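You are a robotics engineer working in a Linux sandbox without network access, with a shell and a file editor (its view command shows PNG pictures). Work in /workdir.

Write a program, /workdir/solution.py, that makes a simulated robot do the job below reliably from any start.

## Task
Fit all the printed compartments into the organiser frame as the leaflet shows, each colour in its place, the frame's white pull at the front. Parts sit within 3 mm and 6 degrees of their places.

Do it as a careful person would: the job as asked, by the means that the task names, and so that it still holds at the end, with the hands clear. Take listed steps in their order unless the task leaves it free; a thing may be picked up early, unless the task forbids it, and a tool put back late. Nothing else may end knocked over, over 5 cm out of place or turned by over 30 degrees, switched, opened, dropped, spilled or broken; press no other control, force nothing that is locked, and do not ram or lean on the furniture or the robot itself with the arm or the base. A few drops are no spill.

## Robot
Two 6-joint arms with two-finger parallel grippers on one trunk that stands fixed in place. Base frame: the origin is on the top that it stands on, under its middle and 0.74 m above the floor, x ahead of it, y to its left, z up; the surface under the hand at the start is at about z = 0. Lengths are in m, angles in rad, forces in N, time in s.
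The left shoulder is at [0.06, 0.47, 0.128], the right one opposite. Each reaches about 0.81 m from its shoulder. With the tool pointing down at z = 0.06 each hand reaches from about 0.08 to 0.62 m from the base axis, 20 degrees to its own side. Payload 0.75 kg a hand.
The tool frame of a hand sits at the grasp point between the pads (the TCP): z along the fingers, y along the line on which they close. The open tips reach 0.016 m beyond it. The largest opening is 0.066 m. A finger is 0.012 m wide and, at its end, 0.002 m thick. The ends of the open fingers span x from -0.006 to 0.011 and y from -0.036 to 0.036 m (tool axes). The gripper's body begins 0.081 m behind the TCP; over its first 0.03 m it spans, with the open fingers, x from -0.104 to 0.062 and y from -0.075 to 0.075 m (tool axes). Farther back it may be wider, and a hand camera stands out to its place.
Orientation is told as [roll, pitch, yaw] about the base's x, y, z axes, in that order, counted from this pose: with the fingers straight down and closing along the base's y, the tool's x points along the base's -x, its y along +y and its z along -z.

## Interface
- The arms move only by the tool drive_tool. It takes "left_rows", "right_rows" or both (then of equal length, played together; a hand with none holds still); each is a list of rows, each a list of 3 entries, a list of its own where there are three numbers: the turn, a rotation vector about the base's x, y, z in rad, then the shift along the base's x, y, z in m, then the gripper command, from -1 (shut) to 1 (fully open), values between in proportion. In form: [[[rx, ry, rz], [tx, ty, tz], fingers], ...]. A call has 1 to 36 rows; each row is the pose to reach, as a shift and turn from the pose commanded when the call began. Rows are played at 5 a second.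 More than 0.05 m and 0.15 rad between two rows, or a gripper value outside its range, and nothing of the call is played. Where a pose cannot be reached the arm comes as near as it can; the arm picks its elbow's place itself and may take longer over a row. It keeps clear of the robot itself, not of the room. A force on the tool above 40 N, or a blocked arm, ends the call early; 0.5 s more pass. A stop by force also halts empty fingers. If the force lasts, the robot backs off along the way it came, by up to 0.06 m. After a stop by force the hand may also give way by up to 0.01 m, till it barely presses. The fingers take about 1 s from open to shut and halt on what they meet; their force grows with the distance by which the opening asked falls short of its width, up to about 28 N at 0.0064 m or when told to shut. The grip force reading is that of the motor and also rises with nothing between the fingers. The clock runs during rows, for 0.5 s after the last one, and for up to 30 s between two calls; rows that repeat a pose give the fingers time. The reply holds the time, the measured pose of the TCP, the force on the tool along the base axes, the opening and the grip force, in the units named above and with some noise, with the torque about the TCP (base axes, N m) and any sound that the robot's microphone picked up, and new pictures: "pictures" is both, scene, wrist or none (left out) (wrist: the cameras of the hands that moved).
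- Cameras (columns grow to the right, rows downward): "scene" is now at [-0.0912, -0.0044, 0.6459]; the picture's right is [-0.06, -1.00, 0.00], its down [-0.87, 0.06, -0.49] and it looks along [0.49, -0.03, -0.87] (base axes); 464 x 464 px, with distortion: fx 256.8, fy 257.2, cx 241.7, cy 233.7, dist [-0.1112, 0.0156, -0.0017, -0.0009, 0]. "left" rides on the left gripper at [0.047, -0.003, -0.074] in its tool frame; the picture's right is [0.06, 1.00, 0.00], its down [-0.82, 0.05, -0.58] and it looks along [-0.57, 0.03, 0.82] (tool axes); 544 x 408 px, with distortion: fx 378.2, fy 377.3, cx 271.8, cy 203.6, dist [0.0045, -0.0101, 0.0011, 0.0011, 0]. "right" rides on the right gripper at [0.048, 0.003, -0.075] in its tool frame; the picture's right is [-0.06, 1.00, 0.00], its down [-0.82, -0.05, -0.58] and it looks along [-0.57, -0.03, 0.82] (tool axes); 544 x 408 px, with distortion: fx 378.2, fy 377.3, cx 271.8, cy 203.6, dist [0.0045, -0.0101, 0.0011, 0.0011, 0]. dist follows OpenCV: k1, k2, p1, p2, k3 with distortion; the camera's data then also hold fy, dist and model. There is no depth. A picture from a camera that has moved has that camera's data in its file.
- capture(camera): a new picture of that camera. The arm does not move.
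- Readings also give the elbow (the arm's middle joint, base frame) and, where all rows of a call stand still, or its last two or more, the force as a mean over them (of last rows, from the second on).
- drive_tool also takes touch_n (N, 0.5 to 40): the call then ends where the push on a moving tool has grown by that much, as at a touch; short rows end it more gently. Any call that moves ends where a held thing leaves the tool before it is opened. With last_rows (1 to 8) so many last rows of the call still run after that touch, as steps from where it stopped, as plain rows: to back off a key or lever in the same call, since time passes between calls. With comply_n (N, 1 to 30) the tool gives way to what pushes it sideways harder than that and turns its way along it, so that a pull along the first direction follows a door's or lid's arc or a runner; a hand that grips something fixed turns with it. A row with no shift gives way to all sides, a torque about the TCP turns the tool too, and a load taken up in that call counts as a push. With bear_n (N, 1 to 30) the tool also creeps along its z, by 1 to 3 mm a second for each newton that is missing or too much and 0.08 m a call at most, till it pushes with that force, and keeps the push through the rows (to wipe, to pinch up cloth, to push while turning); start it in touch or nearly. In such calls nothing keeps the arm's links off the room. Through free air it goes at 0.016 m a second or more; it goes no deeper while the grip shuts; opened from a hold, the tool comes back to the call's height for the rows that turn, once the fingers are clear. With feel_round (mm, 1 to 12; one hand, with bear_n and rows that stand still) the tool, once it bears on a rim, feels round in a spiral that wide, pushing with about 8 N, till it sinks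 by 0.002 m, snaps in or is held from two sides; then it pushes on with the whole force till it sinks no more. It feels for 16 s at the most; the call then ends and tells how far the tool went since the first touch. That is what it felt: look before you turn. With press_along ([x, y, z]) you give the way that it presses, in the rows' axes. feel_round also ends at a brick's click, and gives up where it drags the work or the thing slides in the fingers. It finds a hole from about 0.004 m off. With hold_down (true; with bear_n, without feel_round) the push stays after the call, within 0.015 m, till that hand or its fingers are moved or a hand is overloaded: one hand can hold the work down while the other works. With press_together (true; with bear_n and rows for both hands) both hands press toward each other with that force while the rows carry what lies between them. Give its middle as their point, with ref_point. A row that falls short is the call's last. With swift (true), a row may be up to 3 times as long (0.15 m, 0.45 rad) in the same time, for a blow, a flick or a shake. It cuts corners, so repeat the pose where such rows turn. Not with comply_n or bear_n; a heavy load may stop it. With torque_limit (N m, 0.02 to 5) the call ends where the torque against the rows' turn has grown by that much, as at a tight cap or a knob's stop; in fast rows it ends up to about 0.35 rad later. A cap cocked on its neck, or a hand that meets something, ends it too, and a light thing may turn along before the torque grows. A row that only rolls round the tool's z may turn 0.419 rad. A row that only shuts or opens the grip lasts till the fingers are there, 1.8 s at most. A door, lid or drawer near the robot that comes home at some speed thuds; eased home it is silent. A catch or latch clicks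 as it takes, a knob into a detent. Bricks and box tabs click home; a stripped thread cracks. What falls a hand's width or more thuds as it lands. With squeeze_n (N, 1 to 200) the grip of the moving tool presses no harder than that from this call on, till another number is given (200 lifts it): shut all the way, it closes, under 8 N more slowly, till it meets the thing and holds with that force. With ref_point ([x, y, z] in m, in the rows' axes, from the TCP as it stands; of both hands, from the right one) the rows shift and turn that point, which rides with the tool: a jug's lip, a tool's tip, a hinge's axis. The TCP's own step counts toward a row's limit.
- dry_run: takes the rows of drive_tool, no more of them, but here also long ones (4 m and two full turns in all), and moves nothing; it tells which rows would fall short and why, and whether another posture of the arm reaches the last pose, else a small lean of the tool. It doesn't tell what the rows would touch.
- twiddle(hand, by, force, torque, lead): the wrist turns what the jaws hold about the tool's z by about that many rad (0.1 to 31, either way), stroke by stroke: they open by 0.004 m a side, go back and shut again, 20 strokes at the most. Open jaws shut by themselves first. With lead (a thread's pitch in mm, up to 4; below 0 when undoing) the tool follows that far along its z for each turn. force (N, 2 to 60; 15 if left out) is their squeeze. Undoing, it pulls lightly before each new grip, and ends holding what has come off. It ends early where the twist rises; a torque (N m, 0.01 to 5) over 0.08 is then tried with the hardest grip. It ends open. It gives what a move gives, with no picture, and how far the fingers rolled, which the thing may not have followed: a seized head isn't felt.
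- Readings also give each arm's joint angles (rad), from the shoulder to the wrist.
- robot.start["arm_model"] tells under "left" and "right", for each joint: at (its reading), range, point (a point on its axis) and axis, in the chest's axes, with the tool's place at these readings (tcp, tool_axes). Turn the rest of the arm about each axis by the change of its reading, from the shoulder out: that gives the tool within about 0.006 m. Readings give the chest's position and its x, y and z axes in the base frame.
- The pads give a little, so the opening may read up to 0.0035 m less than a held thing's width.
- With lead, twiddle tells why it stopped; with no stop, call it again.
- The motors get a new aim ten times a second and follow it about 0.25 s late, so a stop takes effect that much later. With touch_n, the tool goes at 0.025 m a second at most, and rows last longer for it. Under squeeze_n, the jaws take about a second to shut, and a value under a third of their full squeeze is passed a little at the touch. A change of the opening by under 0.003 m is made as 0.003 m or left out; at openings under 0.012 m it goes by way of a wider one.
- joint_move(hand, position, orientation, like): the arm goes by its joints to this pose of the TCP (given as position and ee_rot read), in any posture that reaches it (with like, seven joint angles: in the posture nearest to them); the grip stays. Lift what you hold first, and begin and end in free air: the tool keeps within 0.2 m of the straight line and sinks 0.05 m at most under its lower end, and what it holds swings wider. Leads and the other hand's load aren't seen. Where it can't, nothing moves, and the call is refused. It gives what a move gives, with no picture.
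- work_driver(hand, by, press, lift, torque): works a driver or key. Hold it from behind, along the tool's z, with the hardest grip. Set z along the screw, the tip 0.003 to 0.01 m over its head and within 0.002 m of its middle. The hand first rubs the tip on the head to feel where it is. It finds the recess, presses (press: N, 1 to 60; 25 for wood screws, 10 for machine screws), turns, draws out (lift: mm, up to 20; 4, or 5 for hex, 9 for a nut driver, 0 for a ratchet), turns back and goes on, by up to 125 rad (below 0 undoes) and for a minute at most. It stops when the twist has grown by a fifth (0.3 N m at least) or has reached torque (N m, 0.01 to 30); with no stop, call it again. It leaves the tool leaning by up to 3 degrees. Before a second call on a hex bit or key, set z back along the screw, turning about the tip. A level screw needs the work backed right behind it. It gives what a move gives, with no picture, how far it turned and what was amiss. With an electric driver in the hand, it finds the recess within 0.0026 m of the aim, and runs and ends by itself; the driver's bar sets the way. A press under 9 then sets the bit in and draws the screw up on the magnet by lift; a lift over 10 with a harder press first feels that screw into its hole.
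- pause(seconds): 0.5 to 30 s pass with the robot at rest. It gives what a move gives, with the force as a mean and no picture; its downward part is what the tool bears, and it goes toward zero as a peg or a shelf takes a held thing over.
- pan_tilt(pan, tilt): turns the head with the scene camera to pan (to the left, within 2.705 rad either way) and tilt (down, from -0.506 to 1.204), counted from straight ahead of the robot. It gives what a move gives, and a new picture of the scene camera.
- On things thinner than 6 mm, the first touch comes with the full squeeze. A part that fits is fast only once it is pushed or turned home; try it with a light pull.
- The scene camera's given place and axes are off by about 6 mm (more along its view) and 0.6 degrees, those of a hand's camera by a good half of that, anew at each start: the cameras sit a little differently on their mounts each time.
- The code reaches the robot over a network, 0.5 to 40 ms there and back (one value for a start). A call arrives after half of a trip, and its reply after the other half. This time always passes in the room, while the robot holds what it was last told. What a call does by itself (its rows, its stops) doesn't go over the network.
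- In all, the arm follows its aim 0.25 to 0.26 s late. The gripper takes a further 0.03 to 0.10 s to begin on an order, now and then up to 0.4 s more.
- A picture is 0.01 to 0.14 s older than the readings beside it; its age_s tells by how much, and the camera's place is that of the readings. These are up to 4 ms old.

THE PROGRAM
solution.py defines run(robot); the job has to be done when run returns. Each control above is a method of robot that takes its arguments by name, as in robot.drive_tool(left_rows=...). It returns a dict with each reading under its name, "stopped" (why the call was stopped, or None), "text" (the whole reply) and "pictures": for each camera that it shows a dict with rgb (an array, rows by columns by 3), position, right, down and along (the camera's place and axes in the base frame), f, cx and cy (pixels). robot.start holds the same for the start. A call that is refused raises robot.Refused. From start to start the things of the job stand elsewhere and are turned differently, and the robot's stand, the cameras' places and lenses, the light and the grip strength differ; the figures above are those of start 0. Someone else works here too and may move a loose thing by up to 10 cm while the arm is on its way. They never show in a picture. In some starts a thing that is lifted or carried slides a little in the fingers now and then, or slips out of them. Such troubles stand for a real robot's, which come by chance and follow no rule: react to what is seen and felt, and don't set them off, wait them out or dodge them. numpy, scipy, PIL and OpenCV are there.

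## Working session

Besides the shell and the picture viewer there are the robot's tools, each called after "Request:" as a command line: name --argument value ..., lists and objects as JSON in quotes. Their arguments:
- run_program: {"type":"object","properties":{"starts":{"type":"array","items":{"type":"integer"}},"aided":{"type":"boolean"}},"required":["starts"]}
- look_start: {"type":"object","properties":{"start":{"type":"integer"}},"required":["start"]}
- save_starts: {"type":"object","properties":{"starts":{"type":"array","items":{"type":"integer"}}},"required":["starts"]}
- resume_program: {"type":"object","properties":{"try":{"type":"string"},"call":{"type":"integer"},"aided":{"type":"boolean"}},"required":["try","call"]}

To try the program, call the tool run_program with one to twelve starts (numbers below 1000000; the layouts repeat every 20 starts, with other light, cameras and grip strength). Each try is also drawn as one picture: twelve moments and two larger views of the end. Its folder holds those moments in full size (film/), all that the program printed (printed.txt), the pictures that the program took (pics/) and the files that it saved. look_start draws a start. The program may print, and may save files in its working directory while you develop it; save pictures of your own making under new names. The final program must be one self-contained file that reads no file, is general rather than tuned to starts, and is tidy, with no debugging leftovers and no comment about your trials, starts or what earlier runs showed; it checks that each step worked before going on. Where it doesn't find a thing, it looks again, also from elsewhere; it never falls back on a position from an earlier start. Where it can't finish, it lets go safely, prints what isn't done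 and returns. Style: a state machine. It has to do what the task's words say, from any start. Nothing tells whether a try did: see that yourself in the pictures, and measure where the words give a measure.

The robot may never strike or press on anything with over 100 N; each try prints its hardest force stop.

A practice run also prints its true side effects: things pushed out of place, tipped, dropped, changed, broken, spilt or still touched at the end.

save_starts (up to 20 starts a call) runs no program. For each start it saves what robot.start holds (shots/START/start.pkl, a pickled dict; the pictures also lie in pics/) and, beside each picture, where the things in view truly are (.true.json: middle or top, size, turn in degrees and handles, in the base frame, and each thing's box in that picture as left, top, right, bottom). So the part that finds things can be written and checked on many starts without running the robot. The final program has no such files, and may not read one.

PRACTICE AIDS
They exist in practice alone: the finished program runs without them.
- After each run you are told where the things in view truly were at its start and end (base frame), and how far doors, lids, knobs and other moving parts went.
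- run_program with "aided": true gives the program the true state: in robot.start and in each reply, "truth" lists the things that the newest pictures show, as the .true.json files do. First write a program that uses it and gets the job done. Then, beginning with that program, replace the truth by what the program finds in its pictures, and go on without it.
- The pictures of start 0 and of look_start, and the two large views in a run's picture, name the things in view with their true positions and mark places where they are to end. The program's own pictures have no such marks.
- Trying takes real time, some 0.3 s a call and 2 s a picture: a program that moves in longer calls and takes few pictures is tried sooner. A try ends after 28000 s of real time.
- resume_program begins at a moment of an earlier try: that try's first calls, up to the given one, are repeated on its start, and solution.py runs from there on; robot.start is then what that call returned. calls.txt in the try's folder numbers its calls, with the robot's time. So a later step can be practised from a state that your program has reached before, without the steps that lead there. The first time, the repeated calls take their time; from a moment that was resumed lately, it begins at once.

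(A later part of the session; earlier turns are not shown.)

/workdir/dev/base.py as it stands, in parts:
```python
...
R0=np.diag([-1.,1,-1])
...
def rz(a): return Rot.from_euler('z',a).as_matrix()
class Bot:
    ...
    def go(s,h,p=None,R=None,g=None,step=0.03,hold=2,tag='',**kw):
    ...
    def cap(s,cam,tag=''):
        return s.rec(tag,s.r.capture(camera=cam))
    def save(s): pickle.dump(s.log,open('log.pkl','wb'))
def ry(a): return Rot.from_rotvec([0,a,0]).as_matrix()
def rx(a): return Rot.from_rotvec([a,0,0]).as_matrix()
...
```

View /workdir/dev/a.png

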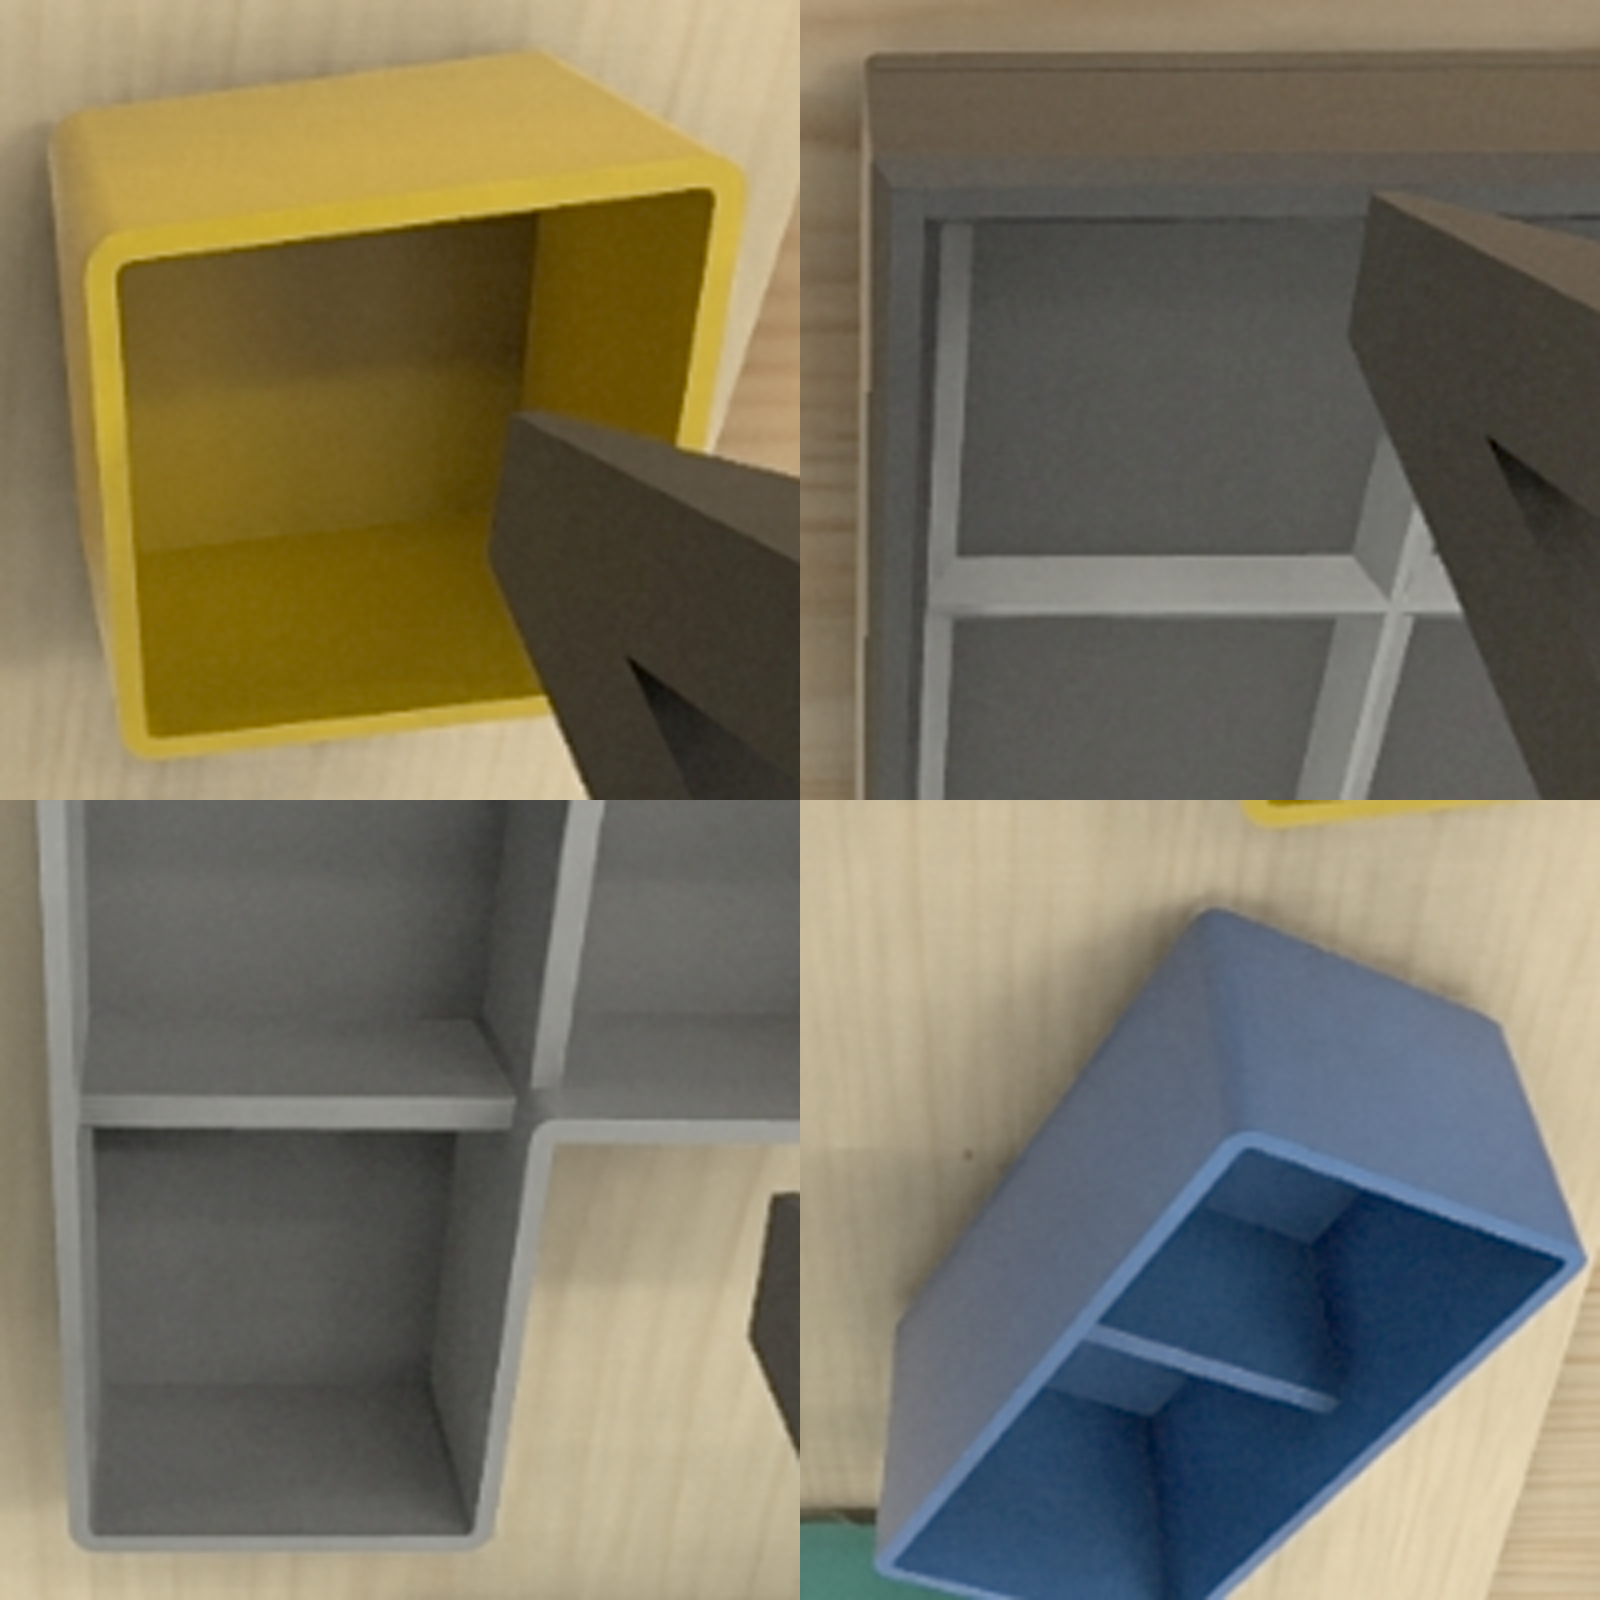

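```bash
cd /workdir; cat dev/base.py > solution.py; cat >> solution.py <<'E'
def run(robot):
    b=Bot(robot); D=np.radians
    t=time.time()
    b.go('left',[0.3,0.3,0.25],R0)
    # frame views
    for p,R in [([0.33,-0.08,0.2],ry(.3)@R0),([0.36,-0.06,0.12],ry(.4)@R0),([0.28,-0.06,0.09],R0),([0.33,-0.12,0.09],rz(D(45))@R0),([0.36,-0.12,0.09],rz(D(90))@R0),
                ([0.38,-0.1,0.13],rz(D(140))@R0),([0.38,-0.1,0.13],rz(D(45))@R0),([0.38,-0.1,0.13],rz(D(-45))@R0),([0.38,-0.06,0.1],rz(D(-90))@R0),([0.38,-0.02,0.1],rx(.4)@rz(D(-90))@R0),([0.3,-0.13,0.06],R0)]:
        b.go('right',p,R,pictures='wrist',tag='frame')
    b.go('right',[0.3,-0.15,0.12],R0)
    side=rz(D(-90))@ry(-.96)@R0
    b.go('left',[0.3,0.06,0.2],side)
    for name,p,yaw in [('yellow',[0.229,-0.265],7),('blue',[0.338,-0.284],-28)]:
        R=rz(D(yaw))@R0
        b.go('right',p+[0.12],R,pictures='wrist',tag=name)
        b.go('right',p+[0.075],R,pictures='wrist',tag=name,step=.015)
        b.go('right',p+[0.042],R,pictures='wrist',tag=name,step=.01)
        b.go('right',g=-1,hold=5,pictures='wrist',tag=name+'grip')
        b.go('right',p+[0.2],R)
        b.go('right',[0.3,-0.05,0.215],R0,pictures='wrist',tag=name+'held'); b.cap('left','side')
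        b.go('right',[0.3,-0.05,0.215],rz(D(90))@R0,pictures='wrist',tag=name+'held'); b.cap('left','side')
        b.go('right',[0.3,-0.05,0.25],rx(.6)@rz(D(90))@R0); b.cap('left','under')
        b.go('right',p+[0.15],R)
        b.go('right',p+[0.046],R,step=.02)
        b.go('right',g=1,hold=3)
        b.go('right',p+[0.15],R)
    b.go('right',[0.3,-0.06,0.19],R0); b.cap('left','fingers')
    b.go('right',[0.3,-0.06,0.19],rz(D(90))@R0); b.cap('left','fingers')
    for g in (0.3,-0.2,-0.6,-0.9):
        b.go('right',g=g,hold=3,pictures='wrist',tag='open'); 
    b.cap('left','fingers')
    b.go('left',[0.3,0.3,0.25],R0)
    b.go('right',[0.382,-0.1605,0.1],R0,g=0.2)
    b.go('right',[0.382,-0.1605,0.028],R0,step=.012,pictures='wrist',tag='wall')
    b.go('right',g=-1,hold=5,pictures='wrist',tag='wall')
    c=np.array([0.322,-0.06,0.03])
    b.go('right',c+[0,-.1155,0],R0,step=.012)
    for a in (-15,-30,-45):
        b.go('right',c+rz(D(a))@[0,-.1155,0],rz(D(a))@R0,step=.012)
    b.go('right',g=0,hold=3,pictures='both')
    b.go('right',b.cmd['right'][0]+[0,0,.12])
    print(time.time()-t)
    b.save()
E
```

```text
(no output)
```

Request:
run_program --starts '[0]' --aided true

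```text
start 0: the program ran to its end; ended at 125 s after 63 calls; force stops 0; side effects: none; picture: runs/006_start0/film.png
truly, at the start (base frame, m): organiser frame middle [0.376, -0.045, 0.014], turned -90.0 degrees; corner compartment middle [0.412, 0.293, 0.028], turned 2.0 degrees; long compartment middle [0.438, -0.354, 0.028], turned -91.0 degrees; square compartment middle [0.229, -0.265, 0.028], turned -83.0 degrees; double compartment middle [0.447, 0.174, 0.028], turned 142.0 degrees; double compartment middle [0.338, -0.284, 0.028], turned -28.0 degrees; double compartment middle [0.237, 0.164, 0.028], turned 2.0 degrees; square compartment middle [0.321, 0.147, 0.028], turned -94.0 degrees; square compartment middle [0.228, -0.355, 0.028], turned -96.0 degrees; corner compartment middle [0.331, -0.414, 0.028], turned -91.0 degrees; square compartment middle [0.232, 0.32, 0.028], turned 28.0 degrees; square compartment middle [0.31, 0.257, 0.028], turned -78.0 degrees; parts board middle [0.333, -0.352, 0.005], turned -91.0 degrees; parts board middle [0.34, 0.228, 0.005], turned -88.0 degrees; leaflet middle [0.625, -0.065, 0.133], turned -90.0 degrees
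truly, at the end (base frame, m): organiser frame middle [0.294, -0.047, 0.014], turned -120.0 degrees; corner compartment middle [0.413, 0.297, 0.028], turned 2.0 degrees; long compartment middle [0.438, -0.354, 0.028], turned -91.0 degrees; square compartment middle [0.228, -0.263, 0.028], turned -80.0 degrees; double compartment middle [0.448, 0.177, 0.028], turned 142.0 degrees; double compartment middle [0.339, -0.283, 0.028], turned -26.0 degrees; double compartment middle [0.239, 0.168, 0.028], turned 3.0 degrees; square compartment middle [0.323, 0.152, 0.028], turned -94.0 degrees; square compartment middle [0.228, -0.355, 0.028], turned -96.0 degrees; corner compartment middle [0.331, -0.414, 0.028], turned -91.0 degrees; square compartment middle [0.233, 0.324, 0.028], turned 28.0 degrees; square compartment middle [0.312, 0.261, 0.028], turned -78.0 degrees; parts board middle [0.341, 0.232, 0.005], turned -88.0 degrees; parts board middle [0.333, -0.352, 0.005], turned -91.0 degrees; leaflet middle [0.625, -0.065, 0.133], turned -90.0 degrees
-0.61  0.07  0.21] F [-6.6, -5.2, -1.7] w 0.066 None
blue right t 65.7 err [0.3 0.4 4.5] [-0.04 -0.69  0.21] F [1.1, 1.4, 5.0] w 0.066 None
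blue right t 67.4 err [-0.6  0.   3.9] [-0.14 -0.64  0.21] F [0.0, 0.5, 3.9] w 0.066 None
bluegrip right t 69.6 err [-0.4 -0.3  3.6] [-0.17 -0.69 -0.02] F [3.1, 2.9, 7.6] w 0.0433 None
 right t 71.7 err [-0.9 -0.7 -6.1] [-0.96  0.51 -0.02] F [-0.2, 0.4, -6.8] w 0.0433 None
blueheld right t 74.2 err [-0.3 -0.5 -2. ] [-0.17 -0.4  -0.  ] F [-8.5, -15.5, -7.7] w 0.0433 None
blueheld right t 77.8 err [-0.2 -0.2 -3.2] [-0.17  1.2  -0.1 ] F [-5.9, -11.7, -5.1] w 0.0433 None
 right t 79.7 err [ 0.2  2.4 -9.7] [-0.91  1.43  0.34] F [8.0, 10.9, 4.2] w 0.0432 None
 right t 84.1 err [1.  0.8 4.9] [ 0.23 -1.03  0.33] F [0.2, 0.7, 2.8] w 0.0432 None
 right t 86.2 err [0.8 0.6 4.9] [ 0.09 -0.69  0.1 ] F [2.1, 1.0, 4.3] w 0.0432 None
 right t 87.9 err [0.6 0.1 4.3] [-0.17 -0.69  0.1 ] F [0.6, 0.6, 4.2] w 0.066 None
 right t 89.6 err [-2.9 -1.1 -6. ] [-1.01  0.41 -0.02] F [0.6, -0.3, -6.7] w 0.066 None
 right t 92.2 err [-0.2 -2.2 -3.1] [-0.23 -0.4  -0.29] F [-7.2, -13.2, -6.0] w 0.066 None
 right t 95.7 err [-0.7 -1.3 -2.6] [-0.11  1.09 -0.1 ] F [-9.0, -13.2, -5.2] w 0.066 None
open right t 97.4 err [-0.4 -0.9 -2.1] [ 0.    1.09 -0.1 ] F [-7.3, -12.4, -4.7] w 0.043 None
open right t 99.4 err [-0.3 -0.9 -2.2] [ 0.    1.09 -0.1 ] F [-0.6, -0.1, 1.7] w 0.026 None
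open right t 100.9 err [-0.3 -0.9 -2.3] [ 0.    1.09 -0.1 ] F [-1.7, -0.7, 0.3] w 0.013 None
open right t 102.4 err [-0.2 -0.9 -2.4] [-0.11  1.09 -0.1 ] F [-0.3, 0.0, 1.3] w 0.004 None
 left t 106.2 err [-3.5  0.2  5.5] [-0.92  0.   -0.29] F [-6.8, 4.2, -6.7] w 0.066 None
 right t 109.7 err [-1.4 -0.1 -3. ] [-0.4   0.29  0.29] F [6.7, 7.1, 2.9] w 0.04 None
wall right t 112.0 err [-0.6  0.6  3. ] [ 0.23 -0.4   0.23] F [1.1, 1.5, 4.4] w 0.04 None
wall right t 114.3 err [-0.3  0.3  1.8] [ 0.28 -0.52 -1.6 ] F [1.4, 2.3, 6.9] w 0.0049 None
 right t 116.5 err [ 6.9 -4.2 -0.1] [ 0.22 -0.69 -2.  ] F [12.9, 9.9, 1.7] w 0.0048 None
 right t 118.0 err [ 4.8 -2.7  0. ] [-0.59 -0.68  1.48] F [9.4, 7.4, 2.5] w 0.0047 None
 right t 119.5 err [ 2.  -1.5 -0.2] [-0.59 -0.72  2.73] F [6.9, 7.3, 3.8] w 0.0049 None
 right t 121.1 err [ 0.7 -7.5 -0.3] [-1.53 -0.6   2.59] F [-4.8, -13.4, 1.6] w 0.0064 None
 right t 122.8 err [-2.2 -4.4 -0.2] [-1.29 -0.73  0.3 ] F [-0.3, -2.1, 0.0] w 0.0334 None
 right t 124.5 err [-0.9 -2.7 -8.4] [-2.07 -0.37  0.  ] F [0.7, 3.2, -4.9] w 0.0334 None
214.02213740348816
```

```bash
cd /workdir; tail -n 18 runs/006_start0/printed.txt; python3 -c "
import pickle,cv2,numpy as np
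L=pickle.load(open('runs/006_start0/log.pkl','rb'))
for l in L:
    if 'reach' in l['rep']['text']: print(l['tag'],[x for x in l['rep']['text'].split('\n') if 'reach' in x])
ims=[l['rep']['pictures']['left']['rgb'][::-1,::-1] for l in L if 'left' in l['rep']['pictures']]
print(len(ims))
ims=[(255*(i/255.)**.7).astype('u1') for i in ims]
cv2.imwrite('dev/b.png',np.vstack([np.hstack(ims[0:3]),np.hstack(ims[3:6]),np.hstack(ims[6:9])])[...,::-1])
"
```

```text
 right t 89.6 err [-2.9 -1.1 -6. ] [-1.01  0.41 -0.02] F [0.6, -0.3, -6.7] w 0.066 None
 right t 92.2 err [-0.2 -2.2 -3.1] [-0.23 -0.4  -0.29] F [-7.2, -13.2, -6.0] w 0.066 None
 right t 95.7 err [-0.7 -1.3 -2.6] [-0.11  1.09 -0.1 ] F [-9.0, -13.2, -5.2] w 0.066 None
open right t 97.4 err [-0.4 -0.9 -2.1] [ 0.    1.09 -0.1 ] F [-7.3, -12.4, -4.7] w 0.043 None
open right t 99.4 err [-0.3 -0.9 -2.2] [ 0.    1.09 -0.1 ] F [-0.6, -0.1, 1.7] w 0.026 None
open right t 100.9 err [-0.3 -0.9 -2.3] [ 0.    1.09 -0.1 ] F [-1.7, -0.7, 0.3] w 0.013 None
open right t 102.4 err [-0.2 -0.9 -2.4] [-0.11  1.09 -0.1 ] F [-0.3, 0.0, 1.3] w 0.004 None
 left t 106.2 err [-3.5  0.2  5.5] [-0.92  0.   -0.29] F [-6.8, 4.2, -6.7] w 0.066 None
 right t 109.7 err [-1.4 -0.1 -3. ] [-0.4   0.29  0.29] F [6.7, 7.1, 2.9] w 0.04 None
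wall right t 112.0 err [-0.6  0.6  3. ] [ 0.23 -0.4   0.23] F [1.1, 1.5, 4.4] w 0.04 None
wall right t 114.3 err [-0.3  0.3  1.8] [ 0.28 -0.52 -1.6 ] F [1.4, 2.3, 6.9] w 0.0049 None
 right t 116.5 err [ 6.9 -4.2 -0.1] [ 0.22 -0.69 -2.  ] F [12.9, 9.9, 1.7] w 0.0048 None
 right t 118.0 err [ 4.8 -2.7  0. ] [-0.59 -0.68  1.48] F [9.4, 7.4, 2.5] w 0.0047 None
 right t 119.5 err [ 2.  -1.5 -0.2] [-0.59 -0.72  2.73] F [6.9, 7.3, 3.8] w 0.0049 None
 right t 121.1 err [ 0.7 -7.5 -0.3] [-1.53 -0.6   2.59] F [-4.8, -13.4, 1.6] w 0.0064 None
 right t 122.8 err [-2.2 -4.4 -0.2] [-1.29 -0.73  0.3 ] F [-0.3, -2.1, 0.0] w 0.0334 None
 right t 124.5 err [-0.9 -2.7 -8.4] [-2.07 -0.37  0.  ] F [0.7, 3.2, -4.9] w 0.0334 None
214.02213740348816
9
```

View /workdir/dev/b.png

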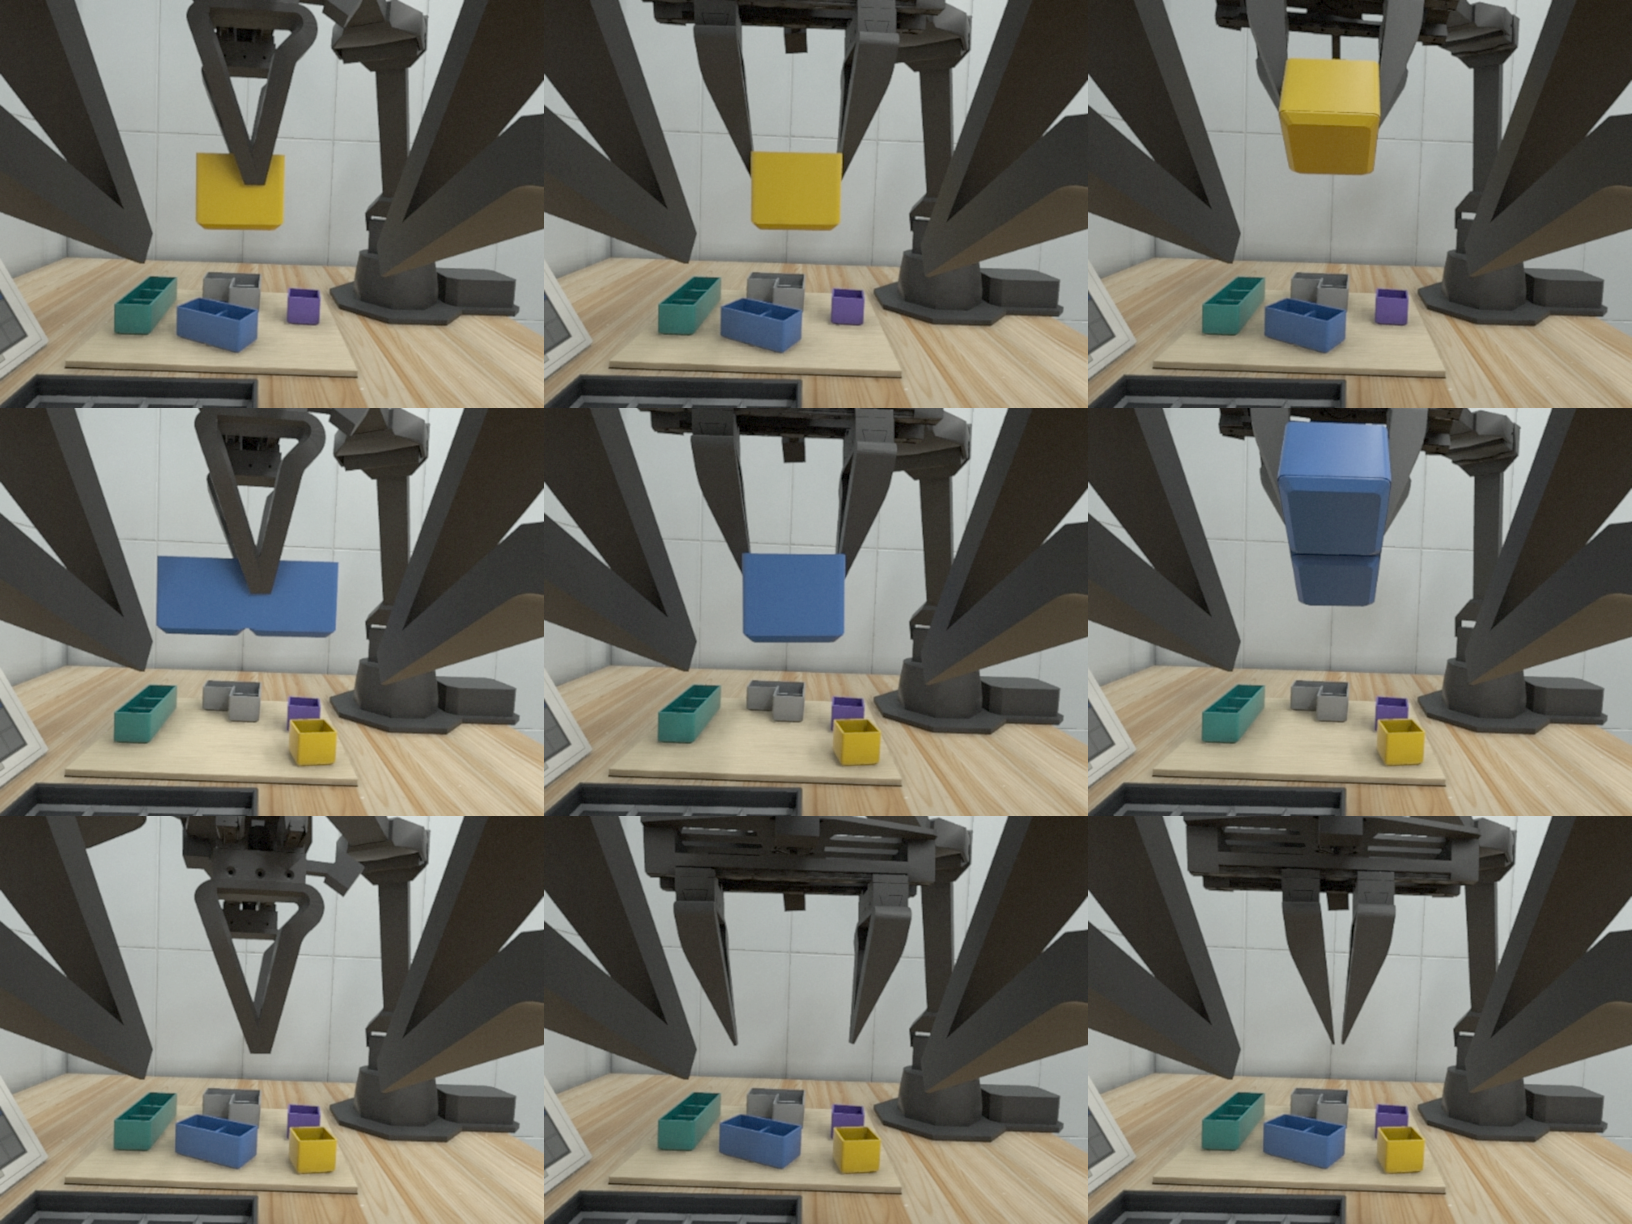

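```bash
cd /workdir; python3 -c "
import pickle,cv2,numpy as np
L=pickle.load(open('runs/006_start0/log.pkl','rb'))
ims=[]
for k,l in enumerate(L):
    if 'right' in l['rep']['pictures']:
        i=l['rep']['pictures']['right']['rgb'].copy(); cv2.putText(i,str(k)+l['tag'],(5,400),0,1,(255,255,0),2); ims.append(cv2.resize(i,None,fx=.6,fy=.6,interpolation=cv2.INTER_AREA))
print(len(ims))
ims+=[ims[0]*0]*5
cv2.imwrite('dev/b.png',np.vstack([np.hstack(ims[5*k:5*k+5]) for k in range(6)])[...,::-1])
"
```

```text
30
```

View /workdir/dev/b.png

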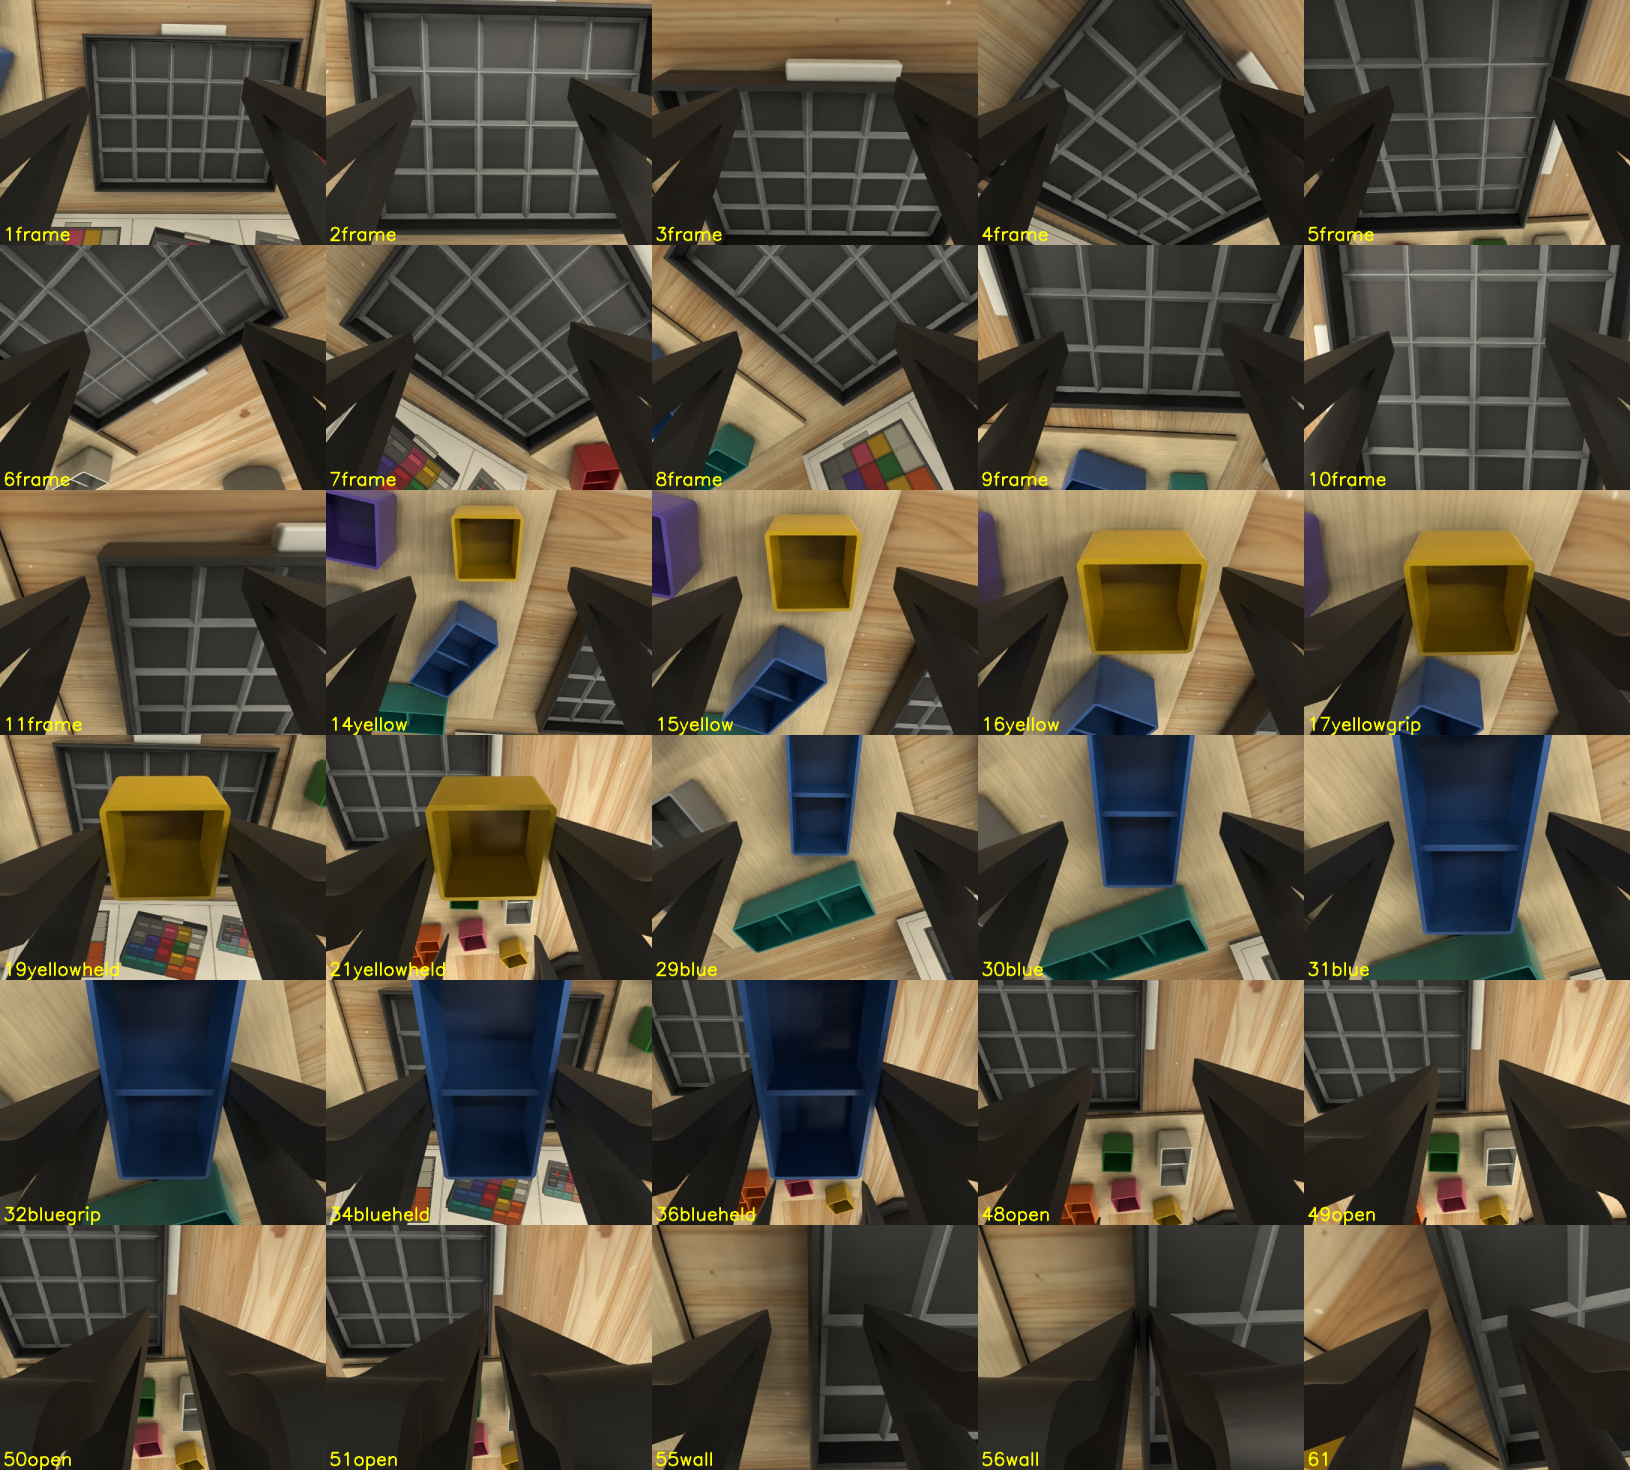

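```bash
cd /workdir; python3 -c "
import pickle,cv2,numpy as np
L=pickle.load(open('runs/006_start0/log.pkl','rb'))
def z(k,c,x0,y0,w,h,s,g=1):
    im=L[k]['rep']['pictures'][c]['rgb'][y0:y0+h,x0:x0+w,::-1]; im=(255*(im/255.)**g).astype('u1')
    return cv2.resize(im,None,fx=s,fy=s,interpolation=cv2.INTER_CUBIC)
print([k for k,l in enumerate(L) if 'left' in l['rep']['pictures']])
cv2.imwrite('dev/a.png',np.vstack([np.hstack([z(55,'right',200,0,200,200,4,.5),z(4,'right',100,20,200,200,4,.5)]),np.hstack([z(11,'right',344,20,200,200,4,.5),z(35,'left',195,150,200,200,4,.6)[::-1,::-1]])]))
"
```

```text
[20, 22, 24, 35, 37, 39, 45, 47, 52]
```

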